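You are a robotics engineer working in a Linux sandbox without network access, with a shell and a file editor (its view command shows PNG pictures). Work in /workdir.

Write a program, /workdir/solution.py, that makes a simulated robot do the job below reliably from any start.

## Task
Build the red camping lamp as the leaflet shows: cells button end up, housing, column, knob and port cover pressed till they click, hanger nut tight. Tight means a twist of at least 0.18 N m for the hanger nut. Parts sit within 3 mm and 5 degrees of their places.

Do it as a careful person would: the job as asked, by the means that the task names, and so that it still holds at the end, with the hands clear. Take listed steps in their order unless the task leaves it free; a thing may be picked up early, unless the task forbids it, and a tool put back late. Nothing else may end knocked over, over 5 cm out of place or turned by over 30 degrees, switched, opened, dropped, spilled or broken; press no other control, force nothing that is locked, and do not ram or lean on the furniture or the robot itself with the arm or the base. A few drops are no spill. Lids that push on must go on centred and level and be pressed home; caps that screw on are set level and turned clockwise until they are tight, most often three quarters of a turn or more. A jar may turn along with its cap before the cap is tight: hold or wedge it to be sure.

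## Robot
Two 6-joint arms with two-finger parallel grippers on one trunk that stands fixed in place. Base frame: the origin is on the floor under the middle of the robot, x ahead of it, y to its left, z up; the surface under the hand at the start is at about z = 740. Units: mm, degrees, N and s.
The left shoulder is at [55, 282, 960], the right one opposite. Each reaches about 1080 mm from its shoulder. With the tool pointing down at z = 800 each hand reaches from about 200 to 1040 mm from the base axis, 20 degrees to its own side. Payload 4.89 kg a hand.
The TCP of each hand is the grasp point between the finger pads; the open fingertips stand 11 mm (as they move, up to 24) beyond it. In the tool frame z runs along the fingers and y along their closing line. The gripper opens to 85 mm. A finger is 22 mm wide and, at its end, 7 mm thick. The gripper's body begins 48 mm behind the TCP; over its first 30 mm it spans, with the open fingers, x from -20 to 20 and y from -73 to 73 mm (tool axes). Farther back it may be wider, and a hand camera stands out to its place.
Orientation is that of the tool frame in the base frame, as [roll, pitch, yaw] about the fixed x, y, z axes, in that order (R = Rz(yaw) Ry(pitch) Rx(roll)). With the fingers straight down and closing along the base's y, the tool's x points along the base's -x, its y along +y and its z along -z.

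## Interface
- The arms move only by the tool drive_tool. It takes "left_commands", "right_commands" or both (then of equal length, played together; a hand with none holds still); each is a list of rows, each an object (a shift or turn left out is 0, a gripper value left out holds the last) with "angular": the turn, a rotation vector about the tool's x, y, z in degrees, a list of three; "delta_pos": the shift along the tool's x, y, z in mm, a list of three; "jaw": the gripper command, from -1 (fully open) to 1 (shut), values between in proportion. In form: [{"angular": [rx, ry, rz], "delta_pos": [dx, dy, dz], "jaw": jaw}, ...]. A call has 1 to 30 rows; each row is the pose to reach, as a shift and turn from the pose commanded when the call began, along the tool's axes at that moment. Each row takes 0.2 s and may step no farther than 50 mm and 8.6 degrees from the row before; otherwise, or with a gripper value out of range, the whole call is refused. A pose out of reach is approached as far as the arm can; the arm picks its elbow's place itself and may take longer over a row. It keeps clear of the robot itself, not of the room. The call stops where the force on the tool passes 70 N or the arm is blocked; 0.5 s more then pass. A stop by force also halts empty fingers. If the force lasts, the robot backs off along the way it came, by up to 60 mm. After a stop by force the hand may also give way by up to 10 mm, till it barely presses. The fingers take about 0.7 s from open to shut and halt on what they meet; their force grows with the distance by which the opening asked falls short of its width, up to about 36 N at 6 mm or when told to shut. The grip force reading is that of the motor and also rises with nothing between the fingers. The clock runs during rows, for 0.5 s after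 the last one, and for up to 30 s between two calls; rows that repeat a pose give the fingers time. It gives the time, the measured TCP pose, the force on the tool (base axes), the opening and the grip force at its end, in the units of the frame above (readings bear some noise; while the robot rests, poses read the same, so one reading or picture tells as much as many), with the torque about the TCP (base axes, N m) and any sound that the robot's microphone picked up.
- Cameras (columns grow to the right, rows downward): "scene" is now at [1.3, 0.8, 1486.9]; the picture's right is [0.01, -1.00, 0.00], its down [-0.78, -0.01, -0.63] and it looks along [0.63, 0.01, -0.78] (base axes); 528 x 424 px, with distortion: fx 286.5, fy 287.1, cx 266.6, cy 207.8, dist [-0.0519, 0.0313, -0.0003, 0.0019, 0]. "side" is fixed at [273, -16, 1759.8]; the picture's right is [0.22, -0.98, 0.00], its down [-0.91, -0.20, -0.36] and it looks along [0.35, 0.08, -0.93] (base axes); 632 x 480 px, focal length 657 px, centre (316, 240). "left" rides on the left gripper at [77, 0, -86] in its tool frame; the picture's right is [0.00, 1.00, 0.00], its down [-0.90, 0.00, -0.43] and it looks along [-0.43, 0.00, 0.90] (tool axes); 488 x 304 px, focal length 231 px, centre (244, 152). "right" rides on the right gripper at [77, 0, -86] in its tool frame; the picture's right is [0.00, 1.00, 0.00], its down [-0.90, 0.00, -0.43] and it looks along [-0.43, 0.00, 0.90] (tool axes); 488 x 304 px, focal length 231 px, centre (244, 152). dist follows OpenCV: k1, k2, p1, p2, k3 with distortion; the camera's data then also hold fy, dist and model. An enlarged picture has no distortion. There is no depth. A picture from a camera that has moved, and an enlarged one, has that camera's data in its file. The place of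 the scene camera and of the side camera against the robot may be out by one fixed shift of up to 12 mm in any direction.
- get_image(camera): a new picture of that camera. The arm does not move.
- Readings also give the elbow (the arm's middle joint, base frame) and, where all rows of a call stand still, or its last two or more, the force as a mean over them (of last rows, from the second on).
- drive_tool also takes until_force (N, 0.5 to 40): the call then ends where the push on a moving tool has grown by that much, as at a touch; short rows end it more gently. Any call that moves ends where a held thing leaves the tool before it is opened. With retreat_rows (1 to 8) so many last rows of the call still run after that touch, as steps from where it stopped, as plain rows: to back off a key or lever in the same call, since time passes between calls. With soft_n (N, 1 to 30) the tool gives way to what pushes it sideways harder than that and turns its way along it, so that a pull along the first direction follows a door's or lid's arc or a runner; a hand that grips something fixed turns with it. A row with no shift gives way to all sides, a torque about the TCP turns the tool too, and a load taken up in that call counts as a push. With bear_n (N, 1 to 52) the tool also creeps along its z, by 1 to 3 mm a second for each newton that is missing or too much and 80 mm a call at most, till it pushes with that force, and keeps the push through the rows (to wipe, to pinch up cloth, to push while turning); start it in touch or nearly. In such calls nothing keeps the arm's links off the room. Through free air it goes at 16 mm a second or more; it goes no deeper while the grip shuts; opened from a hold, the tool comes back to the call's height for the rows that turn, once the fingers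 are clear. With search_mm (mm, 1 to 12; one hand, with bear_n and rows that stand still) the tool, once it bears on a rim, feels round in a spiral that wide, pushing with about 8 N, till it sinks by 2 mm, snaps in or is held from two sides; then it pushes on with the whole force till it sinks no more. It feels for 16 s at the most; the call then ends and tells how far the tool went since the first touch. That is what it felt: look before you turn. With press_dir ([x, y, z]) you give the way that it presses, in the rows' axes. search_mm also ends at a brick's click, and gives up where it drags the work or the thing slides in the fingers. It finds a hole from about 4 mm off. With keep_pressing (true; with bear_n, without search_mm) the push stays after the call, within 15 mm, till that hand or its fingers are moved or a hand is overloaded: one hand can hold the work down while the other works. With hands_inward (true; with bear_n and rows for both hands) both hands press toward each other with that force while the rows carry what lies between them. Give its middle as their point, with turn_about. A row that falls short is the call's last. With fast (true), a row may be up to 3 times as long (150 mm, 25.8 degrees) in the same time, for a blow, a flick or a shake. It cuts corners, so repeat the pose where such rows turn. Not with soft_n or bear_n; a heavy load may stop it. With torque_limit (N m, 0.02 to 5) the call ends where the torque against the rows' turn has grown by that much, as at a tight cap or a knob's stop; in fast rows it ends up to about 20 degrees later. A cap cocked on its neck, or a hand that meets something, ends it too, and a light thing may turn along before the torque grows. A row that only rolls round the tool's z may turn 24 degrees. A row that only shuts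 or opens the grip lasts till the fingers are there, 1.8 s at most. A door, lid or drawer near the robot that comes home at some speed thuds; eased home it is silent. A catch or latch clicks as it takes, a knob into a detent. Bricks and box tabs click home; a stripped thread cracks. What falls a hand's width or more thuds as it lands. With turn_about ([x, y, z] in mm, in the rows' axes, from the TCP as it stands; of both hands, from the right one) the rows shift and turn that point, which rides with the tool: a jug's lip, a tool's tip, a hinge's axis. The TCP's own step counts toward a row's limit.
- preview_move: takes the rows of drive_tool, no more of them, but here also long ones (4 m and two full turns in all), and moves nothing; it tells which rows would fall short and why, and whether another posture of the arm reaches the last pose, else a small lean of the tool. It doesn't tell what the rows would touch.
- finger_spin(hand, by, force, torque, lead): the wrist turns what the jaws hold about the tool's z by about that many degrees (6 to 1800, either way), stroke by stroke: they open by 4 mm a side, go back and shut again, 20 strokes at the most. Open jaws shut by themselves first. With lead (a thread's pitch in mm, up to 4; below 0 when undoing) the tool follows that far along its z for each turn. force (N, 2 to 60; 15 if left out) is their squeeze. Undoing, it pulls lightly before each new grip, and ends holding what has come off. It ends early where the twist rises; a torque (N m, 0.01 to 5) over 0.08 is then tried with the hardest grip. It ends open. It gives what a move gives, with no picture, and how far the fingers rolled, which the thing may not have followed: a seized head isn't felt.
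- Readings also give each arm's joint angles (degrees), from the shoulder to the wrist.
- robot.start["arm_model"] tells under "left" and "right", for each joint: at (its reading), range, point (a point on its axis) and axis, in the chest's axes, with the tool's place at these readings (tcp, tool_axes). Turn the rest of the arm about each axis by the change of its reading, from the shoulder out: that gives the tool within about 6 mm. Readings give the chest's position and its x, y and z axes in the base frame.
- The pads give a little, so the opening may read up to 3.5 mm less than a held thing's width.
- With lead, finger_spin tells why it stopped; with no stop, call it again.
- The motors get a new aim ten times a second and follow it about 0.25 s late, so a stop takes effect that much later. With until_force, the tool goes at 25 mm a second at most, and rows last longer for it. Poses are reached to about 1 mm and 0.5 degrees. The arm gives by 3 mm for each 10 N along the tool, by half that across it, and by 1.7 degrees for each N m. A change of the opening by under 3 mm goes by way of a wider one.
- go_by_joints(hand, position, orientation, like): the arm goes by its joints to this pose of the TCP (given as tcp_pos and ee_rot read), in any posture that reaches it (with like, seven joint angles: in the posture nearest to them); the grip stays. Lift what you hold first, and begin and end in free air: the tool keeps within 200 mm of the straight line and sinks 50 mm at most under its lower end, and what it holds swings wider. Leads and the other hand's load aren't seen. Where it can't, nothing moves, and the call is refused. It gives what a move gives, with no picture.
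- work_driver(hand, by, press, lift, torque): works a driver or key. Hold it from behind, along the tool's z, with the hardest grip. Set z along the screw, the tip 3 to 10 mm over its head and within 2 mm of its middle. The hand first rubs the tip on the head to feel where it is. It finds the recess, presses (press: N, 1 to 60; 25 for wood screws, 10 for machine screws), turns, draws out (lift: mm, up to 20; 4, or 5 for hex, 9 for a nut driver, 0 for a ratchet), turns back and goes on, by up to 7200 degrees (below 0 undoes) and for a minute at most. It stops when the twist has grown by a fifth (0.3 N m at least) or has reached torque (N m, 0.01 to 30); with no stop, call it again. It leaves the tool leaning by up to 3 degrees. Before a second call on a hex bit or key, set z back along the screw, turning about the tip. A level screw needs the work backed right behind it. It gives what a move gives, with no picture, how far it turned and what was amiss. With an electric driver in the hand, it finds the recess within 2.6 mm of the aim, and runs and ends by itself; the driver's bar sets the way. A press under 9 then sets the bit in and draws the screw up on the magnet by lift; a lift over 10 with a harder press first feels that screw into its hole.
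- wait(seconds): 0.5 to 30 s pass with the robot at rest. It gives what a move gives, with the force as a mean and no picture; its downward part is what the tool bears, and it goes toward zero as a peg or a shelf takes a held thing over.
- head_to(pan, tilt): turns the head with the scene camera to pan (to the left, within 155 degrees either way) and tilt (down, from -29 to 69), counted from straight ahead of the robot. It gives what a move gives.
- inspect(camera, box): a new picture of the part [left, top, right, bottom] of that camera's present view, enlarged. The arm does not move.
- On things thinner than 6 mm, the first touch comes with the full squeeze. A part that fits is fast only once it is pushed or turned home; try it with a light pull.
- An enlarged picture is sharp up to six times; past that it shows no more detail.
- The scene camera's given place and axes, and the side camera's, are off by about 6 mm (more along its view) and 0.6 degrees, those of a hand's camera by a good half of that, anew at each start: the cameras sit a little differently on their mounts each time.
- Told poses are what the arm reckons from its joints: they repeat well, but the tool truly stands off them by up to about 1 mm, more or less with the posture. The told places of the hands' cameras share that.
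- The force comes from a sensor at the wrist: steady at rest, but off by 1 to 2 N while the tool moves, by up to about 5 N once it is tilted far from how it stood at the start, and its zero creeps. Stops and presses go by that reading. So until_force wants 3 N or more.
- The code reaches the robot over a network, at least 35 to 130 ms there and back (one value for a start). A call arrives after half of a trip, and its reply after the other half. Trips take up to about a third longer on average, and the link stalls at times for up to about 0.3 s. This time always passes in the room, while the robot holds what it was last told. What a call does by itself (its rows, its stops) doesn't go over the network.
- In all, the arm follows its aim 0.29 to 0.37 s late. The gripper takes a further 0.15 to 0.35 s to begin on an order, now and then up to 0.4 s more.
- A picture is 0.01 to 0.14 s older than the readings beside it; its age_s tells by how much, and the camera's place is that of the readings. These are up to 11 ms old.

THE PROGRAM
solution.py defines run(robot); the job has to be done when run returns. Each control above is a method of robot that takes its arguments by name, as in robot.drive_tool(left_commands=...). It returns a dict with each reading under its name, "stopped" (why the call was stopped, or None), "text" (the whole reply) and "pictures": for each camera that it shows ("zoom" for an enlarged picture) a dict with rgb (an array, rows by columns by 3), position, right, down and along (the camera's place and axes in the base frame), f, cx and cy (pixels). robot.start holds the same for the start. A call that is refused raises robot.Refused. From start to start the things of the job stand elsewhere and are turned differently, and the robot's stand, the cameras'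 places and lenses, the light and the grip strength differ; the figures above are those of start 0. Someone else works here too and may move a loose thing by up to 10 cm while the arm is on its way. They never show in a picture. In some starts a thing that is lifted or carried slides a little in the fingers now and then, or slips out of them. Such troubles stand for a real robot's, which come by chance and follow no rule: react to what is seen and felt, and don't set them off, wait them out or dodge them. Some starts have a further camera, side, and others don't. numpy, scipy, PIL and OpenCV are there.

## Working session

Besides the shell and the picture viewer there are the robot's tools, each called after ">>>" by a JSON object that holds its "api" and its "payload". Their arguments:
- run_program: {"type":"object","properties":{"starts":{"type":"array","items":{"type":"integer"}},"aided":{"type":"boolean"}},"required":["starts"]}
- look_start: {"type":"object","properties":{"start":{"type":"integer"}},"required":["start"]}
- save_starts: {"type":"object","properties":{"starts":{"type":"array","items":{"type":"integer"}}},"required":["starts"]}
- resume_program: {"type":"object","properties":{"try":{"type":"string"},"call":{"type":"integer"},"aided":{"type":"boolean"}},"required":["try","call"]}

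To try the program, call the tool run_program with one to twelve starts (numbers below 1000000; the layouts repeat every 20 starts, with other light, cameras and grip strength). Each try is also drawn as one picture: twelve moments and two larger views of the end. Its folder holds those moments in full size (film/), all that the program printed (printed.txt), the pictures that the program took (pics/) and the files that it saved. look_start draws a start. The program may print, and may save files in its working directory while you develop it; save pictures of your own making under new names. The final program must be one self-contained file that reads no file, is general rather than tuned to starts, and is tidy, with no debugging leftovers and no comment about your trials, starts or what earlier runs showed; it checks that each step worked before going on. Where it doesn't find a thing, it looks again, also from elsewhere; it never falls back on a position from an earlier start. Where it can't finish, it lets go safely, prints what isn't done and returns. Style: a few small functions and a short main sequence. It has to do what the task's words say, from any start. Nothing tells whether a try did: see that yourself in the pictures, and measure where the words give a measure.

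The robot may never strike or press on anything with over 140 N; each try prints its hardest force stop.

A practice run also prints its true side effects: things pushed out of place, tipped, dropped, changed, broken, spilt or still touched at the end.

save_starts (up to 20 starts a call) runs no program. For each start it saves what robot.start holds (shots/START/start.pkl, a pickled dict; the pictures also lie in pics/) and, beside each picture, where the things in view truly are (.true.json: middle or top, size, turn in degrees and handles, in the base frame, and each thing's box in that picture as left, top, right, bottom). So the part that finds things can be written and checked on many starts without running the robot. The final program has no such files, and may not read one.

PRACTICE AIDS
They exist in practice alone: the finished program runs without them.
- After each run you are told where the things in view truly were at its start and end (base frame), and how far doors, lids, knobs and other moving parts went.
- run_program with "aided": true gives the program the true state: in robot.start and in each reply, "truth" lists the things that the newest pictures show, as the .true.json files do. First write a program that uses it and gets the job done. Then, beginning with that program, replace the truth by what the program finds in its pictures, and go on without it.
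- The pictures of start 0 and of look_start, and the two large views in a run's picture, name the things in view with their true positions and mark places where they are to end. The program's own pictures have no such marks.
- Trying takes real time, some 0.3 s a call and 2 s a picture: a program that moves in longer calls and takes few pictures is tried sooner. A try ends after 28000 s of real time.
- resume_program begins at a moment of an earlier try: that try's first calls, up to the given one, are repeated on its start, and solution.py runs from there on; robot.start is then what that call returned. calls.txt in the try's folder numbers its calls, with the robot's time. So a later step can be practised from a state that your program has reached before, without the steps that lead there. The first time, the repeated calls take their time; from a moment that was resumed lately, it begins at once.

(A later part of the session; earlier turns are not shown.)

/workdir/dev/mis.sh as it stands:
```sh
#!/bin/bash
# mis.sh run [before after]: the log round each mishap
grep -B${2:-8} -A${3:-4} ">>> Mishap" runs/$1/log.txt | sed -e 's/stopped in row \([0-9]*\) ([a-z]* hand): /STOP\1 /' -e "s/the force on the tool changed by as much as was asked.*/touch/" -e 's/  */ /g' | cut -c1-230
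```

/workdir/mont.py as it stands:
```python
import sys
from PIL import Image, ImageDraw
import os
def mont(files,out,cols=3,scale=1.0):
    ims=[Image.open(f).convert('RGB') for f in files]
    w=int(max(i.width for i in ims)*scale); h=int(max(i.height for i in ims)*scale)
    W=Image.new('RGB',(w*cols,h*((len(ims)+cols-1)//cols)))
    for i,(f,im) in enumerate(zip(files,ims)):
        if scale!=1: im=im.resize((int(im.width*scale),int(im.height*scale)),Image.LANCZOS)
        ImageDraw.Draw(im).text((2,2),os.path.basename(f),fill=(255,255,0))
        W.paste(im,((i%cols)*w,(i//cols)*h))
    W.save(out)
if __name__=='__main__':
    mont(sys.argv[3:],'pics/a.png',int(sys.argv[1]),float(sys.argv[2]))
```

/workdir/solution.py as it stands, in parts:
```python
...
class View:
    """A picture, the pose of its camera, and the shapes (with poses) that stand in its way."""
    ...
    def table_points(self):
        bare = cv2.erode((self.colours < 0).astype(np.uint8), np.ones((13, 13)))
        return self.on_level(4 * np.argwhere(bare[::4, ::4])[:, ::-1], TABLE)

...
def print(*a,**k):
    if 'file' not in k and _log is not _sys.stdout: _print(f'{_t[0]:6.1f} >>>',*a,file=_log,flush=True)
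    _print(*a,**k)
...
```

```bash
cd /workdir && cat src/f_steps.py src/g_main.py src/x_dev.py
```

```text
# ---------------------------------------------------------------- getting a part into a hand

# The tool's pose in the part's frame, the width between the pads, and how far these reach over the part.
Grasp = namedtuple("Grasp", "tool width depth")


def grasp_at(part, tips):
    """The grasp with the fingertips at this pose in the part's frame."""
    points = apply(inv(tips), part.shape.points)
    points = points[(np.abs(points[:, 0]) < 11) & (points[:, 2] < 0)]
    half = np.abs(points[:, 1]).max(initial=0)
    depth = min(-points[side * points[:, 1] > half - 1.5, 2].min(initial=0) for side in (-1, 1))
    return Grasp(tips @ pose((0, 0, -tip(min(85, 2 * half)))), 2 * half, depth)


def mounting_grasps(part):
    """From the part's upper end. The board is held off its middle, so that the fingers pass the cells."""
    tips = top_down((0, -3, part.grip), 90) if part.shape is BOARD else top_down((0, 0, part.grip))
    return [grasp_at(part, turn @ tips) for turn in part.turns]


def passing_grasps(part):
    """From above, on the lower end of a part that lies or is overturned."""
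    hilt = part.grip - 3.5 if part.grip >= 8 else 7
    if part.at[2, 2] < -0.7:
        return [grasp_at(part, turn @ pose((0, 0, min(hilt, 15)))) for turn in yaws(min(part.symmetry, 90))]
    x, y, z = apply(part.at, (0, 0, min(hilt - 11, part.shape.size / 2)))
    place = x, y, max(TABLE + 1.2, z - 12)
    return [grasp_at(part, inv(part.at) @ top_down(place, heading(part.at[:, 2]) + yaw)) for yaw in (0, 180)]


def shifting_grasps(part):
    """Leaning if need be; a part that lies may also be taken near an end, or by its highest bit."""
    standing, lying = part.at[2, 2] > 0.7, abs(part.at[2, 2]) < 0.7
    height = part.at[2, 3] + part.grip if standing else part.middle[2] - 12
    end, top = np.ptp(part.shape.corners[:, 2]) / 2 - 5, part.corners[:, 2].max()
    spots = [(0, height), *product((-end, end) if lying else (), (height, top - 3.2))]
    frame = level((*part.middle[:2], 0), heading(part.at[:, 2 if lying else 0]))
    turns = yaws(15 if standing and len(part.turns) > 2 else 90)
    places = [pose((x, 0, max(z, TABLE + 1.2 + abs(lean) / 5.5))) @ turn @ pose(turn=(0, 180 + lean, 0))
              for (x, z), turn, lean in product(spots, turns, (0, -20, 20, -35, 35))]
    return [grasp_at(part, inv(part.at) @ frame @ place) for place in places]


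def hover(part, grasp):
    """The tool's pose over the part, from where it looks at it."""
    tool = part.at @ grasp.tool
    return raised(tool, max(part.corners[:, 2].max() + 35, TABLE + 90) + tip(grasp.width) - tool[2, 3])


def grasp_cost(bench, hand, part, grasp):
    tool = part.at @ grasp.tool
    if grasp.width > 70 or grasp.depth < 2 or not (hand.reaches(tool) and hand.reaches(hover(part, grasp))):
        return np.inf
    return (hand.effort(tool) + 20 * (1 + tool[2, 2]) - tool[1, 3] * hand.side / 300 + 30 / grasp.depth ** 2
            + crowding(gripper(round(grasp.width + CLEARANCE)), tool, bench.obstacles(part)))


def seat_cost(bench, hand, part, hold, seat):
    """The cost of bringing the part, held like this, to its seat at this turn."""
    tool = lowest_pose(bench, bench.lamp.at @ seat @ inv(hold))
    if not (hand.reaches(tool) and hand.reaches(raised(tool, part.entry + 25))):
        return np.inf
    effort = hand.posture(tool)[2] / 30 if part.shape is NUT else hand.effort(tool)
    return effort + crowding(gripper(round(np.ptp(part.shape.corners[:, 1]) + CLEARANCE)), tool, bench.obstacles(part))


def seats(part):
    return [pose(part.seat) @ turn for turn in part.turns]


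def lowest_pose(bench, tool):
    """The tool's pose, or as near to it as the lamp's top lets the palm come."""
    return raised(tool, max(0, bench.lamp.corners[:, 2].max() - 44 - tool[2, 3]))


def can_mount(bench, hand, part):
    hold = inv(mounting_grasps(part)[0].tool)
    return any(seat_cost(bench, hand, part, hold, seat) < np.inf for seat in seats(part))


def plan_pick(bench, part):
    """A hand, its grasp, and what it has to do with the part before that can be mounted."""
    mounters = [hand for hand in bench.hands if can_mount(bench, hand, part)]
    if not mounters:
        raise Failed(f"no hand can bring the {part.name} to the lamp")
    if part.at[2, 2] > 0.7:
        plans = [*product(mounters, mounting_grasps(part), [None])]
    else:
        plans = [*product(map(bench.other, mounters), passing_grasps(part), [hand_over])]
    plans += product(bench.hands, shifting_grasps(part), [set_down])
    plan = cheapest(plans, lambda plan: grasp_cost(bench, plan[0], part, plan[1]) + 4 * (plan[2] is set_down))
    if plan is None:
        raise Failed(f"no hand can get at the {part.name}")
    return plan


def grip(hand, part, grasp):
    """Comes down on the part and shuts the fingers."""
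    tool = part.at @ grasp.tool
    hand.move(raised(tool, part.corners[:, 2].max() + 6 + tip(grasp.width) - tool[2, 3]))
    hand.feel(tool)
    if hand.tool[2, 3] > tool[2, 3] + 2:
        raise Failed(f"the fingers met something over the {part.name}")
    hand.take(part, part.at, grasp.width)


def pick(bench, part):
    """Lifts the part. Gives the hand and what it has to do next."""
    for _ in range(3):
        hand, grasp, sequel = plan_pick(bench, part)
        expected = part.at
        bench.visit(hand, hover(part, grasp), grasp.width + CLEARANCE)
        bench.examine(hand, part)
        if (apart(expected, part.at) < (8, 12)).all() and grasp_cost(bench, hand, part, grasp) < np.inf:
            break
    else:
        raise Failed(f"the {part.name} looks different each time")
    grip(hand, part, grasp)
    hand.move(raised(hand.tool, 25), step=10)
    return hand, sequel


def check_hold(hand):
    """Measures how the part sits in the fingers."""
    shape = hand.part.shape
    view = hand.look(apply(hand.held, shape.corners), 8)
    view.blockers.pop()
    pivot = hand.tool @ pose((0, 0, tip(hand.opening) - 5))
    change = coarse_fit(view, shape, hand.held, pivot, grid(x=range(-5, 6), z=range(-4, 11), ry=range(-12, 13, 2)), 0.6)
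    kept = fit(view, shape, hand.held, pivot, (0.4, 0.3, 0.5, 0.3, 0.5, 0.5))
    slid = fit(view, shape, hand.held, pivot, (3, 0.3, 3, 0.5, 4, 2), change)
    found = kept if kept.share > slid.share - 0.08 else slid
    if found.share < 0.45:
        raise Failed(f"the {hand.part.name} doesn't show in the hand")
    hand.hold = inv(hand.tool) @ found.at


def set_down(bench, hand):
    """Puts the part down, as it rested before, at a free place that both hands reach."""
    part, room = hand.part, Shape([cylinder(30, 0, 120, corners=12)])
    places = [pose((x, y, TABLE)) for x in range(420, 700, 20) for y in range(-200, 201, 20)]
    place = cheapest(places, lambda place: crowding(room, place, bench.obstacles(), 70) + max(
        other.effort(place @ top_down((0, 0, 150))) for other in bench.hands) / 10)
    if place is None:
        raise Failed(f"there is no room to put the {part.name} down")
    rest = pose((*-part.middle[:2], -TABLE)) @ part.at
    at = cheapest([place @ turn @ rest for turn in yaws(30)], lambda at: hand.effort(at @ inv(hand.hold)) + crowding(
        hand.bulk, at @ inv(hand.hold), bench.obstacles()))
    bench.visit(hand, raised(at @ inv(hand.hold), 20))
    check_hold(hand)
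    hand.move(raised(at @ inv(hand.hold), 6))
    hand.feel(raised(hand.tool, -18))
    part.at = hand.held
    hand.let_go(part.corners[:, 2].max() + 15)


def meeting(giver, taker, grasp):
    """The giver's pose in free air in which both hands are at ease for the taker's grasp."""
    def cost(tool):
        other = tool @ giver.hold @ grasp.tool
        bend = min(giver.posture(tool)[1], taker.posture(other)[1])
        return giver.effort(tool) + taker.effort(other) + 20 * other[2, 2] - 5 * bend

    lean = np.degrees(np.arccos((giver.hold @ grasp.tool)[2, 2].clip(-1, 1))) / 2
    return cheapest([level((520, 0, 1050), yaw) @ pose(turn=(-lean * giver.side, 0, 0)) @ top_down((0, 0, 25), roll)
                     for yaw in range(-45, 46, 15) for roll in range(0, 360, 15)], cost)


def hand_over(bench, giver):
    """Passes the part to the other hand, which takes it from its upper end."""
    part, taker = giver.part, bench.other(giver)
    grasp = cheapest(mounting_grasps(part), lambda grasp: crowding(
        gripper(round(grasp.width + CLEARANCE)), giver.hold @ grasp.tool, [(gripper(round(giver.opening)), np.eye(4))]))
    offer = grasp and meeting(giver, taker, grasp)
    if offer is None:
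        raise Failed(f"the {part.name} can't be passed on")
    bench.visit(giver, offer)
    check_hold(giver)
    bench.travel(taker, giver.held @ grasp.tool @ pose((0, 0, -45)), grasp.width + CLEARANCE + 3)
    shape = part.shape.joined(pads(giver.opening), inv(giver.hold))
    view = taker.look(apply(giver.held, part.shape.corners), 15, [(fingers(round(giver.opening)), giver.tool)])
    pivot = pose(apply(giver.held, part.shape.corners.mean(0)))
    change = coarse_fit(view, shape, giver.held, pivot, grid(*[range(-3, 4)] * 3), 0.6)
    found = fit(view, shape, giver.held, pivot, (1.2, 1.2, 1.2, 0.4, 0.4, 0.4), change)
    if found.share < 0.4:
        raise Failed(f"the {taker.name} hand doesn't see the {part.name}")
    taker.move(found.at @ grasp.tool @ pose((0, 0, -22)))
    taker.feel(found.at @ grasp.tool)
    taker.take(part, found.at, grasp.width)
    giver.part = None
    giver.set_opening(giver.opening + CLEARANCE + 5)
    giver.move(giver.tool @ pose((0, 0, -70)), step=20)
    bench.park(giver)


def fetch(bench, part):
    """Gets the part into a hand that can mount it."""
    for _ in range(3):
        hand, sequel = pick(bench, part)
        if sequel:
            sequel(bench, hand)
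        if bench.holder(part):
            return
    raise Failed(f"the {part.name} can't be gripped for mounting")


# ---------------------------------------------------------------- mounting

def check_lamp(bench, hand, reach):
    """Measures where the lamp stands, within so many mm of where it stood."""
    lamp = bench.lamp
    view = hand.look(lamp.corners, 5, bench.obstacles(lamp))
    found = settle(view, lamp.shape, lamp.at, reach, reach / 2)
    found = fit(view, lamp.shape, found.at, pose(found.at[:3, 3]), (2, 2, 1, 0, 0, 2), reaches=(0.8, 0.5, 0.3))
    if found.share < 0.45:
        raise Failed("the lamp is not where it was")
    lamp.at = found.at


def line_up(bench, hand):
    """Brings the part just over its place on the lamp."""
    part = hand.part
    seat = cheapest(seats(part), lambda seat: seat_cost(bench, hand, part, hand.hold, seat))
    if seat is None:
        raise Failed(f"the {hand.name} hand can't bring the {part.name} to the lamp")

    def over(height):
        return raised(bench.lamp.at @ seat @ inv(hand.hold), height)

    high = bench.overhead(hand, over(part.entry + 25), hand.bulk)
    if apart(high, over(part.entry + 25))[0] > 20:
        bench.visit(hand, high)
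        check_lamp(bench, hand, 8)
        hand.move(over(part.entry + 25))
    else:
        bench.visit(hand, over(part.entry + 25))
    check_hold(hand)
    check_lamp(bench, hand, 5)
    hand.move(over(part.entry + 10), step=20)
    for height in (6, 3):
        goal = over(part.entry + height)
        if norm((goal - hand.tool)[:2, 3]) < 0.45:
            goal[:2, 3] = hand.tool[:2, 3]
        hand.move(goal)


def gap(bench, part, at):
    """How far this pose of the part is over its seat."""
    return at[2, 3] - bench.lamp.at[2, 3] - part.seat[2]


def insert(bench, hand):
    """Lowers the part into its place till it touches."""
    line_up(bench, hand)
    hand.feel(lowest_pose(bench, raised(hand.tool, -gap(bench, hand.part, hand.held) - 8)))


def press_home(bench, hand):
    """Presses the part into its seat, unless the palm is down at the column, along which it will slide."""
    part, clicked = hand.part, "snap" in hand.reply["text"]
    if lowest_pose(bench, raised(hand.tool, -3))[2, 3] > hand.tool[2, 3] - 2:
        return check_lamp(bench, hand, 3)
    clicked |= hand.press(10)
    if not clicked and gap(bench, part, hand.held) > 3:
        clicked |= hand.press(10, search_mm=3)
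    for force in (20, 30):
        if part.clicks and not clicked and gap(bench, part, hand.held) < 3:
            clicked |= hand.press(force)
    if not clicked and not -5 < gap(bench, part, hand.held) < (1 if part.clicks else 3):
        raise Failed(f"the {part.name} didn't go home")


def screw(hand, angle, **options):
    """Turns the nut clockwise about its axis, as far as the wrist can. Gives the angle that it went."""
    start, axis = hand.roll, pose(hand.held[:3, 3])
    angle = min(angle, 165 - start)
    hand.move(*[axis @ level((0, 0, 0), -turned) @ inv(axis) @ hand.tool
                for turned in np.linspace(0, angle, int(abs(angle) / 7.9) + 2)[1:]], **options)
    return hand.roll - start


def regrip(hand, height):
    """Takes the nut, which has come down to this height, anew by its eye, with the wrist turned back."""
    nut, at = hand.part, level((*hand.held[:2, 3], height), heading(hand.held[:, 0]))
    grasps = [grasp_at(nut, top_down((0, 0, 19), yaw)) for yaw in (0, 180)]
    grasp = cheapest(grasps, lambda grasp: (hand.posture(at @ grasp.tool)[2] + 168) % 360)
    hand.let_go(height + 22, nut.shape.size)
    hand.spin(hand.posture(at @ grasp.tool)[2] - hand.roll)
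    hand.move(at @ grasp.tool)
    hand.take(nut, at, grasp.width)


def tighten(hand):
    """Screws the nut down till it takes well over the twist that counts as tight.
    A push on the nut's shoulder keeps the lamp from turning along."""
    top, turned = hand.held[2, 3], screw(hand, 330, bear_n=8, torque_limit=0.1)
    while turned < (THREAD / PITCH + 2) * 360:
        regrip(hand, top - PITCH * turned / 360)
        hand.press(30)
        turned += screw(hand, 330, bear_n=30, torque_limit=0.12)
        while hand.roll < 162:
            turned += screw(hand, 5, bear_n=30)
            if hand.twist > 1.8 * TIGHT:
                return
    raise Failed("the nut doesn't get tight")


def mount(bench, hand):
    """Makes the part fast in its place, lets go and looks at it."""
    part = hand.part
    press_home(bench, hand)
    part.at = cheapest([bench.lamp.at @ seat for seat in seats(part)], lambda at: apart(at, hand.held)[1])
    try:
        if part.shape is NUT:
            tighten(hand)
            part.at = raised(hand.held, -gap(bench, part, hand.held) - THREAD)
    finally:
        hand.let_go(max(bench.lamp.corners[:, 2].max(), part.corners[:, 2].max()) + 15)
    view = hand.look(part.corners, 8, bench.obstacles(part))
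    found = fit(view, part.shape, part.at, part.at, (1, 1, 1, 1, 1, 1))
    if found.share < 0.4 or (apart(part.at, found.at) > (4.5, 6)).any():
        raise Failed(f"the {part.name} doesn't show in its seat")


def find_on_lamp(bench, hand, part):
    """The part's pose if it shows in or over its seat, or else None."""
    poses = [bench.lamp.at @ pose(part.seat) @ turn for turn in yaws(15 if part.shape is NUT else 360, 180)]
    corners = apply(poses[0], part.shape.corners)
    view = hand.look(np.vstack([corners, corners + (0, 0, part.entry)]), 10, bench.obstacles(part))
    heights = grid(z=np.arange(-THREAD if part.shape is NUT else 0, part.entry + 3))
    fits = [fit(view, part.shape, at, at, (1, 1, 3, 2, 2, 3), coarse_fit(view, part.shape, at, at, heights, 0.6))
            for at in poses]
    return best([(0.6, None)] + [(found.share, found.at) for found in fits])[1]

# ---------------------------------------------------------------- the job

def look_round(bench, part):
    """Surveys the table and takes a close look at the lamp. Tells whether the part rests on that."""
    bench.survey(bench.leaflet, bench.lamp)
    top = (*bench.lamp.middle[:2], bench.lamp.corners[:, 2].max() + 110)
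    poses = [(hand, top_down(top, yaw)) for hand in bench.hands if not hand.part for yaw in (0, 45, -45)]
    choice = cheapest(poses, lambda choice: choice[0].effort(choice[1]) - top[1] * choice[0].side / 300
                      + crowding(gripper(85), choice[1], bench.obstacles()))
    if choice:
        bench.visit(*choice, 85)
        bench.examine(choice[0], bench.lamp)
    if bench.holder(part):
        return False
    at = find_on_lamp(bench, choice[0], part) if choice and part.touched else None
    if at is not None:
        part.at = at
    elif part.at is None:
        bench.survey(bench.leaflet, bench.lamp, part)
    return at is not None


def build_in(bench, part, again):
    """Fetches and mounts the part, or goes on from where a mishap has left it."""
    if (again or part.at is None) and look_round(bench, part):
        if abs(gap(bench, part, part.at)) < 2 and not part.clicks and part.shape is not NUT:
            return
        hand, grasp, _ = plan_pick(bench, part)
        bench.visit(hand, hover(part, grasp), grasp.width + CLEARANCE)
        grip(hand, part, grasp)
    else:
        if not bench.holder(part):
            fetch(bench, part)
        insert(bench, bench.holder(part))
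    mount(bench, bench.holder(part))


def persist(step, attempts=5):
    """Repeats the step till it works; it is told whether it has been tried before."""
    for attempt in range(attempts):
        try:
            return step(attempt > 0)
        except Failed as mishap:
            print(f"Mishap: {mishap}.")
    raise Failed("too many mishaps")


def get_ready(bench, hand, again):
    hand.home = raised(hand.home, 15 * again)
    bench.travel(hand, hand.home, 85)
    hand.calibrate()


def withdraw(bench, hand, again):
    if hand.part:
        set_down(bench, hand)
    bench.park(hand)


def run(robot):
    bench = Bench(robot)
    try:
        for hand in bench.hands:
            persist(partial(get_ready, bench, hand))
        for part in bench.parts:
            persist(partial(build_in, bench, part))
            bench.add(part)
        print("The lamp is built.")
    except Failed:
        print("Not mounted:", ", ".join(part.name for part in bench.parts if part in bench.things))
    for hand in bench.hands:
        with suppress(Failed):
            persist(partial(withdraw, bench, hand), 2)


# ---- development helpers
import sys as _sys
np.set_printoptions(suppress=True,linewidth=200)
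_n=[0]; _t=[0]; _drawn=set(); _DRAW=True
def draw(view, tag, *items):
    if not _DRAW: return
    im=np.ascontiguousarray(((view.rgb/255)**.8*255).astype(np.uint8))
    for shape,at in items:
        for u in view.edges(shape,at)[1]:
            x,y=np.round(u).astype(int); im[y,x]=(0,255,0)
    _n[0]+=1
    cv2.imwrite(f'v{_n[0]:03d}_{tag}.jpg',im[...,::-1])
def fmt(T): return f'{T[:3,3].round(2)} {turn_of(T).round(1)}'
def heard(r):
    skip=('t:','left_','right_','chest','head pan','left joints','right joints')
    return ' | '.join(l for l in r['text'].split('\n') if not l.startswith(skip))
_log=open('log.txt','w') if __name__!='solution' else _sys.stdout
def log(*a): print(f'{_t[0]:6.1f}',*a,file=_log,flush=True)
_print=print
def print(*a,**k):
    if 'file' not in k and _log is not _sys.stdout: _print(f'{_t[0]:6.1f} >>>',*a,file=_log,flush=True)
    _print(*a,**k)
_fit=fit
def fit(view,shape,at,*a,**k):
    r=_fit(view,shape,at,*a,**k); who=_sys._getframe(1).f_code.co_name
    if who!='settle':
        log('   fit',who,'change',(r.at-at)[:3,3].round(2),turn_of(r.at@inv(at)).round(1),'share',round(r.share,2),r.merit); draw(view,who,(shape,r.at))
    return r
_rec=recognise
def recognise(view,thing):
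    r=_rec(view,thing); log('   recognise',thing.name,fmt(r.at),'off',(r.at-thing.at)[:3,3].round(1),round(r.share,2),r.merit); draw(view,'rec_'+thing.name.split()[-1],(thing.shape,r.at)); return r
_drive=Hand.drive
def _d(self,rows,aim=None,**o):
    try: return _drive(self,rows,aim,**o)
    finally:
        r=self.reply; _t[0]=r['t']; h=heard(r); who=_sys._getframe(1).f_code.co_name
        err=None if aim is None else (self.tool-aim)[:3,3]
        if o or h or who!='move' or norm(err)>1.5:
            log('     ',self.name[0],who,o,self.tool[:3,3].round(1),'' if err is None else f'err {err.round(1)}','roll',round(self.posture(self.tool)[2]),'F',self.force,'Mz',r[self.name+'_moment'][2],'w',self.opening,h[:230])
Hand.drive=_d
_plan=plan_pick
def plan_pick(b,p):
    h,g,s=_plan(b,p); T=p.at@g.tool
    log('  plan',p.name,h.name,s and s.__name__,'w',round(g.width,1),'d',round(g.depth,1),'lean',round(np.degrees(np.arccos(np.clip(-T[2,2],-1,1)))),'cost',round(grasp_cost(b,h,p,g),1),'at',p.middle.round()); return h,g,s
_lu=line_up
def line_up(b,h):
    _lu(b,h); log('  lined up',h.part.name,'gap',gap(b,h.part,h.held).round(1),'err',(h.held[:3,3]-apply(b.lamp.at,h.part.seat))[:2].round(2),'hold',fmt(h.hold),'lamp',fmt(b.lamp.at))
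_ph=press_home
def press_home(b,h):
    p=h.part
    try: _ph(b,h)
    finally: log('  pressed',p.name,'gap',gap(b,p,h.held).round(1))
_sv=Bench.survey
def _s(self,*w):
    try: _sv(self,*w)
    finally: log('  survey',' '.join(f"{t.name.split()[-1][:5]}{'None' if t.at is None else t.middle[:2].round().astype(int)}"+('' if t.at is None or t.at[2,2]>.7 else '!') for t in self.things))
Bench.survey=_s
```

>>> {"api": "run_program", "payload": {"starts": [45]}}

```text
start 45: the program ran to its end; ended at 130 s after 106 calls; force stops 0; side effects: none; picture: runs/022_start45/film.png
truly, at the start (base frame, mm): lamp base middle [562.0, -237.0, 758.0], turned 154.0 degrees; green cell middle [579.0, 359.0, 773.0], turned -82.0 degrees; green cell middle [673.0, 148.0, 773.0], turned -44.0 degrees; circuit board middle [762.0, -5.0, 744.0], turned 12.0 degrees; cooling ring middle [678.0, -57.0, 746.0], turned 124.0 degrees; reflector cone middle [473.0, 46.0, 749.0], turned 169.0 degrees; white diffuser middle [645.0, -455.0, 777.0], turned 177.0 degrees; red hood middle [566.0, -123.0, 746.0], turned -100.0 degrees; red housing middle [480.0, 386.0, 772.0], turned -146.0 degrees; yellow knob middle [677.0, 41.0, 748.0], turned -114.0 degrees; port cover middle [674.0, -135.0, 748.0], turned 131.0 degrees; light column middle [597.0, 7.0, 799.0], turned -57.0 degrees; hanger nut middle [579.0, -405.0, 759.0], turned 112.0 degrees; column stand middle [597.0, 7.0, 748.0], turned -57.0 degrees; cell stand middle [605.0, 245.0, 751.0], turned -90.0 degrees; leaflet middle [909.0, -28.0, 873.0], turned -91.0 degrees
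truly, at the end (base frame, mm): lamp base middle [562.0, -237.0, 758.0], turned 154.0 degrees; green cell middle [579.0, 359.0, 773.0], turned -82.0 degrees; green cell middle [673.0, 148.0, 773.0], turned -44.0 degrees; circuit board middle [762.0, -5.0, 744.0], turned 12.0 degrees; cooling ring middle [678.0, -57.0, 746.0], turned 124.0 degrees; reflector cone middle [473.0, 46.0, 749.0], turned 169.0 degrees; white diffuser middle [645.0, -455.0, 777.0], turned 177.0 degrees; red hood middle [566.0, -123.0, 746.0], turned -100.0 degrees; red housing middle [480.0, 386.0, 772.0], turned -146.0 degrees; yellow knob middle [677.0, 41.0, 748.0], turned -114.0 degrees; port cover middle [674.0, -135.0, 748.0], turned 131.0 degrees; light column middle [597.0, 7.0, 799.0], turned -57.0 degrees; hanger nut middle [579.0, -405.0, 759.0], turned 112.0 degrees; column stand middle [597.0, 7.0, 748.0], turned -57.0 degrees; cell stand middle [605.0, 245.0, 751.0], turned -90.0 degrees; leaflet middle [909.0, -28.0, 873.0], turned -91.0 degrees
[ 424.8 -365.9 1084. ]
400 1000 tool [ 400. -487. 1000.] w1 [ 243. -542.] elbow [-65.0, -326.8, 1356.0] the right forearm leant on something, up to 15 N
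480 980 tool [ 480. -455.  978.] w1 [ 335. -538.] elbow [9.1, -391.1, 1381.1] the right forearm leant on something, up to 79 N | hardest p
560 980 tool [ 560. -453.  980.] w1 [ 422. -546.] elbow [88.1, -422.0, 1383.9] the right forearm leant on something, up to 43 N | hardest p
640 980 tool [ 641. -445.  979.] w1 [ 508. -546.] elbow [162.1, -441.9, 1372.2] the right forearm leant on something, up to 21 N | hardest p
640 1080 tool [ 640. -445. 1080.] w1 [ 508. -546.] elbow [136.1, -434.0, 1378.0] the right forearm leant on something, up to 22 N | hardest p
640 900 tool [ 640. -445.  900.] w1 [ 507. -546.] elbow [197.0, -452.1, 1361.0] the right forearm leant on something, up to 20 N | hardest p
720 980 tool [ 719. -440.  980.] w1 [ 591. -546.] elbow [232.1, -454.1, 1347.0] the right forearm leant on something, up to 9 N | hardest pr
800 980 tool [ 800. -437.  980.] w1 [ 675. -547.] elbow [302.1, -463.0, 1306.8] the right forearm leant on something, up to 16 N | hardest p
880 980 tool [ 880. -434.  980.] w1 [ 758. -547.] elbow [374.1, -471.1, 1242.1] the right forearm leant on something, up to 26 N | hardest p
```

View /workdir/runs/022_start45/film.png

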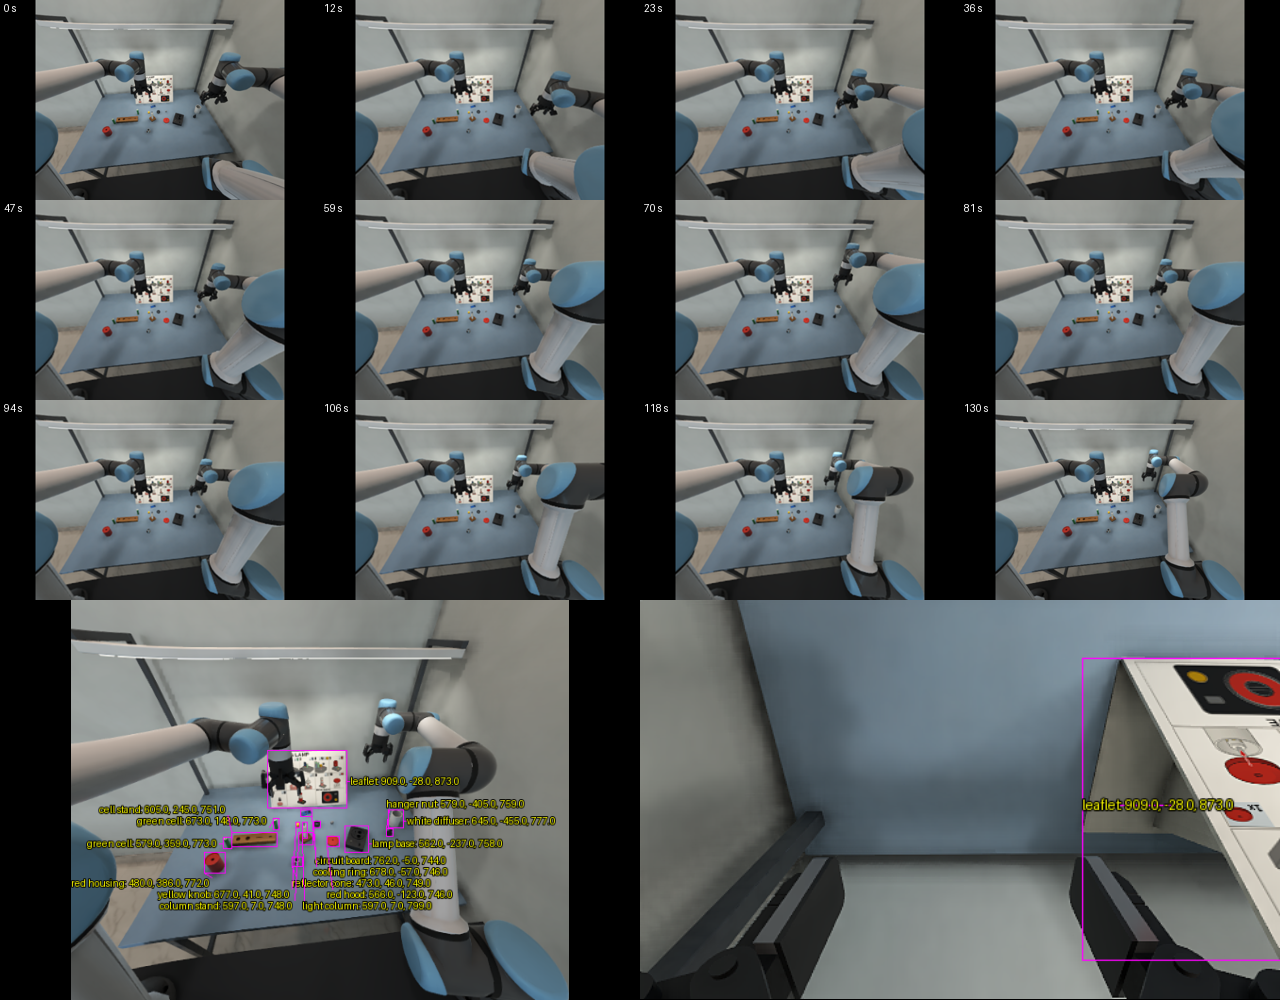

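```bash
cd /workdir && cat dev/allfake.sh dev/t_fake.py dev/t_edge2.py; ls dev; ls runs | tail -30
```

```text
(python3 dev/t_fake.py 20 21 22 23 24 25 26 27 28 29 > /tmp/f1.txt 2>&1 &  python3 dev/t_fake.py 30 31 32 33 34 35 36 37 38 39 > /tmp/f2.txt 2>&1; wait); cat /tmp/f1.txt /tmp/f2.txt | grep -v -E "built|^$|^calls" | sed 's/ at \[.*//; s/^ *[0-9.]* *plan//' | cut -c1-110 | tr '\n' '|' | sed 's/|==/\n/g; s/  */ /g'
import sys,time,io; sys.path[:0]=['/workdir','/workdir/dev']
import solution as S, fake, numpy as np, data
from c1 import tpose
from c2 import TN
sets=data.sets(); S._DRAW=False
S.fit=lambda v,s,at,*a,**k:S.Fit(at,1.,100); S.coarse_fit=lambda *a:np.zeros(6); S.recognise=lambda v,t:S.Fit(t.at,1.,100); S.Hand.calibrate=lambda h:None
S.tighten=lambda h:None
S.View.table_points=lambda v:np.zeros((1,3)); S.View.begin_search=lambda v,t:None
def take(self,part,at,width):
    self.reply[self.name+'_opening']=self.robot.r[self.name+'_opening']=self.opening=width; self.part,self.hold,self.width=part,S.inv(self.tool)@at,width
S.Hand.take=take
def feel(self,goal): self.move(S.raised(goal,8) if sys._getframe(1).f_code.co_name=='insert' and self.part.shape not in(S.RING,S.CONE) else S.raised(goal,12) if sys._getframe(1).f_code.co_name=='set_down' else goal); self.reply['text']='snap'
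S.Hand.feel=feel
for s in map(int,sys.argv[1:]):
    def spot(self,views,th):
        if th.at is None:
            t=[t for t in sets[s]['truth'] if t['name']==TN.get(th.name,th.name)][th.name=='second cell']; th.at=tpose(t)
            if t['tilt']>45 and th.name=='port cover': th.at[2,3]+=S.TABLE-th.corners[:,2].min()
    S.Bench.spot=spot
    S._log=io.StringIO(); r=fake.Fake(s%20); t0=time.time(); print('==',s)
    S.run(r); L=S._log.getvalue().split('\n')
    open(f'/tmp/fake{s}.txt','w').write('\n'.join(L))
    print('\n'.join(l for l in L if ' plan ' in l and ('None' not in l and 'board' not in l or float(l.split('cost')[1].split()[0])>3)))
    print('calls',r.n,'t',round(r.r['t']),'cpu',round(time.time()-t0))
import sys; sys.path[:0]=['/workdir/dev','/workdir']
import data,numpy as np
from solution import *
sets=data.sets()
for s in range(20,40):
    views=[View(p,p['camera']) for p in sets[s]['views'] if p['tag']=='sv']
    tb=np.vstack([v.table_points() for v in views]); m=tb[(tb[:,0]>550)&(tb[:,0]<950)]
    ys=[t['centre'][1] for t in sets[s]['truth']]
    print(s-20,'y',m[:,1].min().round(),m[:,1].max().round(),'x max',np.percentile(tb[:,0],99.9).round(),'things y',min(ys),max(ys),'| stand',[t['centre'][:2] for t in sets[s]['truth'] if t['name']=='cell stand'])
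allfake.sh
base.py
base_fit.json
c1.py
c2.py
c3.py
c4.py
c5.py
c6.py
c7.py
data.py
e1.py
e2.py
e3.py
e5.py
e6.py
e7.py
ed.py
fake.py
geo.py
m1.py
m2.py
m3.py
m4.py
m5.py
mis.sh
p1.py
p2.py
p3.py
p4.py
p5.py
sets.pkl
sum.py
t_board.py
t_edge.py
t_edge2.py
t_fake.py
010_start0
011_start0
012_start0
013_start0
014_start0
015_start0
016_start30
016_start31
016_start32
016_start33
016_start34
016_start35
016_start36
016_start37
016_start38
016_start39
017_start41
018_start41
019_start41
020_start53
020_start54
020_start58
020_start60
021_start42
021_start43
021_start45
021_start48
021_start56
021_start73
022_start45
```

```bash
cd /workdir && cat dev/fake.py && cat > dev/t_wall.py <<'EOF'
import sys; sys.path[:0]=['/workdir/dev','/workdir']
import data,numpy as np
from solution import *
sets=data.sets()
def w1(p):
    w=np.array(p[:2])-(60,-420); a=np.arctan2(w[1],w[0])-np.arcsin(133/norm(w)); L=np.sqrt(w@w-133**2)-100
    return (np.array([60,-420])+L*np.array([np.cos(a),np.sin(a)]))[1]
for s in range(20,40):
    views=[View(p,p['camera']) for p in sets[s]['views'] if p['tag']=='sv']
    tb=np.vstack([v.table_points() for v in views]); e=tb[:,1].min()
    print(s-20,'edge',e.round(),np.percentile(tb[:,1],[.02,.1,.5]).round(),tb[:,1].max().round(),'xmin',tb[:,0].min().round(),[(t['name'].split()[-1],[round(c) for c in t['centre'][:2]],round(w1(t['centre'])-e)) for t in sets[s]['truth'] if w1(t['centre'])-e<90 or t['name']=='lamp base'])
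EOF
python3 dev/t_wall.py
```

```text
"""A kinematic stand-in for the robot, to catch plain errors before a run."""
import pickle, json, numpy as np
from scipy.spatial.transform import Rotation
class Fake:
    class Refused(Exception): pass
    def __init__(s,k=0):
        s.start=pickle.load(open(f'/workdir/shots/{k}/start.pkl','rb'))
        s.start['truth']=json.load(open(f'/workdir/shots/{k}/pics/000_scene.true.json'))['things']
        s.r=dict(s.start); s.n=0
    def T(s,h):
        T=np.eye(4); T[:3,3]=s.r[h+'_tcp_pos']; T[:3,:3]=Rotation.from_euler('xyz',s.r[h+'_ee_rot'],degrees=True).as_matrix(); return T
    def drive_tool(s,left_commands=None,right_commands=None,**o):
        s.r=dict(s.r); s.n+=1
        for h,rows in(('left',left_commands),('right',right_commands)):
            if not rows: continue
            assert len(rows)<=30
            T=s.T(h); last=np.eye(4)
            for row in rows:
                C=np.eye(4); C[:3,3]=row.get('delta_pos',(0,0,0)); C[:3,:3]=Rotation.from_rotvec(row.get('angular',(0,0,0)),degrees=True).as_matrix()
                d=np.linalg.inv(last)@C; last=C
                assert np.linalg.norm(d[:3,3])<=50 and np.degrees(Rotation.from_matrix(d[:3,:3]).magnitude())<=8.6
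                if 'jaw' in row: s.r[h+'_opening']=max(0,42.1-42.7*row['jaw']) if row['jaw']<1 else s.r[h+'_opening']-12
            T=T@C; s.r[h+'_tcp_pos']=list(T[:3,3]); s.r[h+'_ee_rot']=list(Rotation.from_matrix(T[:3,:3]).as_euler('xyz',degrees=True))
        s.r['t']+=.2*len(rows or left_commands)+.5; s.r['text']=''
        return s.r
    def get_image(s,camera): return s.r
    def inspect(s,camera,box):
        import solution
        C=s.T(camera)@solution.CAMERA
        return dict(pictures=dict(zoom=dict(rgb=np.zeros((304,488,3),np.uint8),position=C[:3,3],right=C[:3,0],down=C[:3,1],along=C[:3,2],f=231,cx=244,cy=152)))
0 edge -577.0 [-576. -574. -566.] 605.0 xmin 322.0 [('base', [639, 0], 414), ('hood', [704, -381], 79)]
1 edge -633.0 [-625. -624. -616.] 554.0 xmin 320.0 [('base', [683, -24], 448), ('diffuser', [677, -446], 84)]
2 edge -682.0 [-676. -671. -660.] 506.0 xmin 322.0 [('base', [637, -56], 466)]
3 edge -682.0 [-676. -672. -661.] 507.0 xmin 325.0 [('base', [530, -25], 493), ('cone', [691, -504], 87)]
4 edge -632.0 [-625. -623. -615.] 555.0 xmin 321.0 [('base', [651, -8], 462), ('ring', [591, -497], 51)]
5 edge -576.0 [-575. -573. -565.] 606.0 xmin 320.0 [('base', [562, -237], 197), ('diffuser', [645, -455], 22), ('nut', [579, -405], 64)]
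6 edge -632.0 [-625. -622. -615.] 556.0 xmin 323.0 [('base', [660, -35], 436)]
7 edge -681.0 [-675. -670. -661.] 506.0 xmin 322.0 [('base', [582, -44], 475), ('ring', [681, -529], 67)]
8 edge -577.0 [-577. -575. -567.] 606.0 xmin 322.0 [('base', [538, 4], 416)]
9 edge -578.0 [-576. -574. -566.] 605.0 xmin 319.0 [('base', [575, 32], 444), ('diffuser', [627, -449], 29)]
10 edge -577.0 [-576. -574. -566.] 603.0 xmin 357.0 [('base', [624, -7], 407), ('ring', [566, -381], 84), ('diffuser', [688, -446], 27)]
11 edge -576.0 [-575. -573. -565.] 604.0 xmin 357.0 [('base', [683, 12], 426)]
12 edge -683.0 [-678. -673. -666.] 504.0 xmin 354.0 [('base', [546, -99], 425)]
13 edge -576.0 [-575. -572. -565.] 605.0 xmin 358.0 [('base', [509, 17], 427)]
14 edge -576.0 [-575. -572. -564.] 604.0 xmin 362.0 [('base', [716, 41], 453)]
15 edge -575.0 [-574. -572. -564.] 603.0 xmin 356.0 [('base', [631, 52], 462), ('hood', [729, -417], 47)]
16 edge -577.0 [-574. -571. -562.] 604.0 xmin 440.0 [('base', [737, 26], 441), ('diffuser', [686, -441], 31), ('hood', [888, -375], 80)]
17 edge -575.0 [-574. -572. -562.] 604.0 xmin 357.0 [('base', [525, -21], 390), ('ring', [749, -431], 35), ('diffuser', [572, -386], 78)]
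18 edge -576.0 [-575. -573. -565.] 602.0 xmin 359.0 [('base', [805, -127], 298)]
19 edge -574.0 [-573. -571. -562.] 606.0 xmin 358.0 [('base', [536, 69], 477), ('diffuser', [716, -407], 54)]
```

```bash
cd /workdir && cat dev/ed.py && dev/mis.sh runs/021_start48 8 3 | cut -c1-220; ls runs/021_start48/*mount.jpg; grep -h "fit mount" runs/02[01]_*/log.txt | awk '{print $(NF-1)}' | sort -n | head -20 | tr '\n' ' '
```

```text
def sub(path, old, new):
    path='/workdir/src/'+path
    s=open(path).read(); assert s.count(old)==1,(path,old[:50],s.count(old)); open(path,'w').write(s.replace(old,new))
runs/021_start48/v009_mount.jpg
runs/021_start48/v015_mount.jpg
runs/021_start48/v027_mount.jpg
runs/021_start48/v033_mount.jpg
runs/021_start48/v039_mount.jpg
runs/021_start48/v042_mount.jpg
runs/021_start48/v045_mount.jpg
runs/021_start48/v051_mount.jpg
runs/021_start48/v057_mount.jpg
runs/021_start48/v063_mount.jpg
runs/021_start48/v069_mount.jpg
runs/021_start48/v074_mount.jpg
runs/021_start48/v079_mount.jpg
runs/021_start48/v084_mount.jpg
0.37 0.52 0.63 0.66 0.69 0.72 0.72 0.72 0.73 0.73 0.73 0.74 0.75 0.75 0.76 0.76 0.77 0.78 0.78 0.79 grep: runs/runs/021_start48/log.txt: No such file or directory
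```

```bash
cd /workdir && dev/mis.sh 021_start48 8 3 | cut -c1-200; python3 mont.py 2 1 runs/021_start48/v039_mount.jpg runs/021_start48/v042_mount.jpg runs/021_start48/v045_mount.jpg runs/021_start48/v033_mount.jpg; dev/mis.sh 021_start43 8 3 | cut -c1-200
```

```text
 248.7 fit check_lamp change [-0.06 0.06 0.2 ] [0. 0. 0.] share 0.9 309
 252.6 lined up knob gap 13.1 err [-0.56 0.34] hold [ 1.05 -0.03 31.23] [ -68.5 -165.6 0.5] lamp [537.39 3.98 740.5 ] [ -0. 0. -172.2]
 254.3 l move {'until_force': 4} [495.3 18.4 798.4] err [ 0.3 -0. 8.7] roll 7 F [-0.2 -1. 1. ] Mz 0.0 w 20.8 heard: snap | STOP6 touch
 256.4 l press {'bear_n': 10} [495.3 18.3 798.4] roll 7 F [-2.4 0.9 10.2] Mz 0.0 w 20.8 
 256.4 pressed knob gap 0.7
 258.1 l set_opening {} [495.3 18.4 798.4] roll 7 F [-0.8 -0.4 0.1] Mz 0.01 w 29.4 
 259.7 l move {} [495.3 18.3 849.6] err [-0. -0.1 -4. ] roll 7 F [-0.1 -0.5 -0.6] Mz 0.0 w 29.4 
 259.7 fit mount change [-0.05 -2.26 -1.96] [-3. 2.6 -0.1] share 0.37 -71
 259.7 >>> Mishap: the knob doesn't show in its seat.
 263.4 l move {} [ 467.1 399.6 1039.8] err [-2.9 -0.4 -0.2] roll 16 F [-0.3 -1.1 -0.3] Mz 0.01 w 85.1 
 278.4 l move {} [ 399.2 449.9 1001.3] err [-0.8 -0.1 1.3] roll 28 F [ 0.1 -0.8 0.2] Mz 0.02 w 85.1 
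 293.2 survey leafl[877 3] base[536 3] stand[604 245] colum[ 605 -121] diffu[ 713 -104] housi[630 471] hood[ 640 -210] nut[ 628 -336] ring[668 -8] knobNone cone[ 693 -313] stand[ 606 -120]
--
 319.5 l set_opening {} [494.4 16.3 798.5] roll 7 F [0.3 0.3 0.8] Mz 0.0 w 20.8 
 321.4 l press {'bear_n': 10} [494.4 16.2 798.5] roll 7 F [-2.5 1.8 10.1] Mz 0.0 w 20.8 
 323.4 l press {'bear_n': 20} [494.4 16.2 798.4] roll 7 F [-5.3 3.7 22.2] Mz 0.01 w 20.8 
 325.3 l press {'bear_n': 30} [494.4 16.2 798.4] roll 7 F [-6.7 5. 29.6] Mz 0.01 w 20.8 
 325.3 pressed knob gap 0.4
 327.1 l set_opening {} [494.4 16.2 798.4] roll 7 F [-0.6 0. 0.2] Mz 0.01 w 29.4 
 328.8 l move {} [494.2 16.5 850.9] err [ -0.2 0.3 -12. ] roll 7 F [-0.4 -0.2 -0.3] Mz 0.01 w 29.4 
 328.8 fit mount change [-1.14 -1.56 -0.05] [-3.5 6.2 0. ] share 0.52 16
 328.8 >>> Mishap: the knob doesn't show in its seat.
 332.5 l move {} [ 467.6 400.1 1040.1] err [-2.4 0.1 0.1] roll 16 F [-0.6 -0.5 -0.3] Mz 0.01 w 85.1 
 347.6 l move {} [401. 449.7 998.2] err [ 1. -0.3 -1.8] roll 28 F [-0.2 -0.9 0.1] Mz 0.01 w 85.1 
 356.9 r move {} [ 758.7 -129.8 1041.4] err [-1.3 0.2 1.4] roll 12 F [-0.6 -0.7 0.4] Mz 0.0 w 85.1 
 86.3 l set_opening {} [562. -30.5 817. ] roll 10 F [ 0.4 0.1 -0.5] Mz 0.02 w 28.0 
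 87.7 l move {} [561.6 -29.2 848.5] err [-0.4 1.3 -5. ] roll 10 F [-0.3 0.1 -0.3] Mz 0.02 w 28.0 
 87.7 fit mount change [-0.96 0.97 1.26] [0.2 0.3 0.1] share 0.93 225
 87.7 plan second cell right None w 18.3 d 16.3 lean 0 cost 0.1 at [706. -43. 772.]
 96.9 recognise second cell [706.19 -44.1 739.77] [ 0. -0. -0.] off [-0.3 -0.9 -0.2] 0.89 215
 101.6 r move {'until_force': 4} [706.3 -44.3 810.6] err [ 0.1 -0.2 -0.9] roll 5 F [0.1 0.4 0. ] Mz 0.01 w 27.6 
 103.0 r set_opening {} [706.2 -44.3 810.5] roll 5 F [ 0.1 0.3 -0.1] Mz 0.0 w 18.5 
 107.3 r move {} [535.1 -33.2 946.6] err [-0.6 -1.4 -0.1] roll 22 F [ 0.1 0.3 -0.1] Mz -0.01 w 0.0 heard: thud | STOP9 the held thing left the tool; the commanded pose is now the measured one
 107.3 >>> Mishap: the second cell slipped out.
 110.9 r move {} [ 400. -450.7 996.5] err [ 0. -0.7 -3.5] roll -28 F [0. 0.4 0. ] Mz 0.01 w 0.0 
 144.0 survey leafl[952 -60] base[529 -25] stand[654 146] colum[ 595 -134] diffu[ 667 -248] housi[538 298] cell[618 12]! hood[ 693 -407] board[769 -24]! nut[ 575 -299] ring[ 770 -256] knob[794 55] con
 159.7 recognise base [529.79 -24.54 740.19] [ 0. 0. -175.2] off [0.8 0.8 0.2] 0.9 444
```

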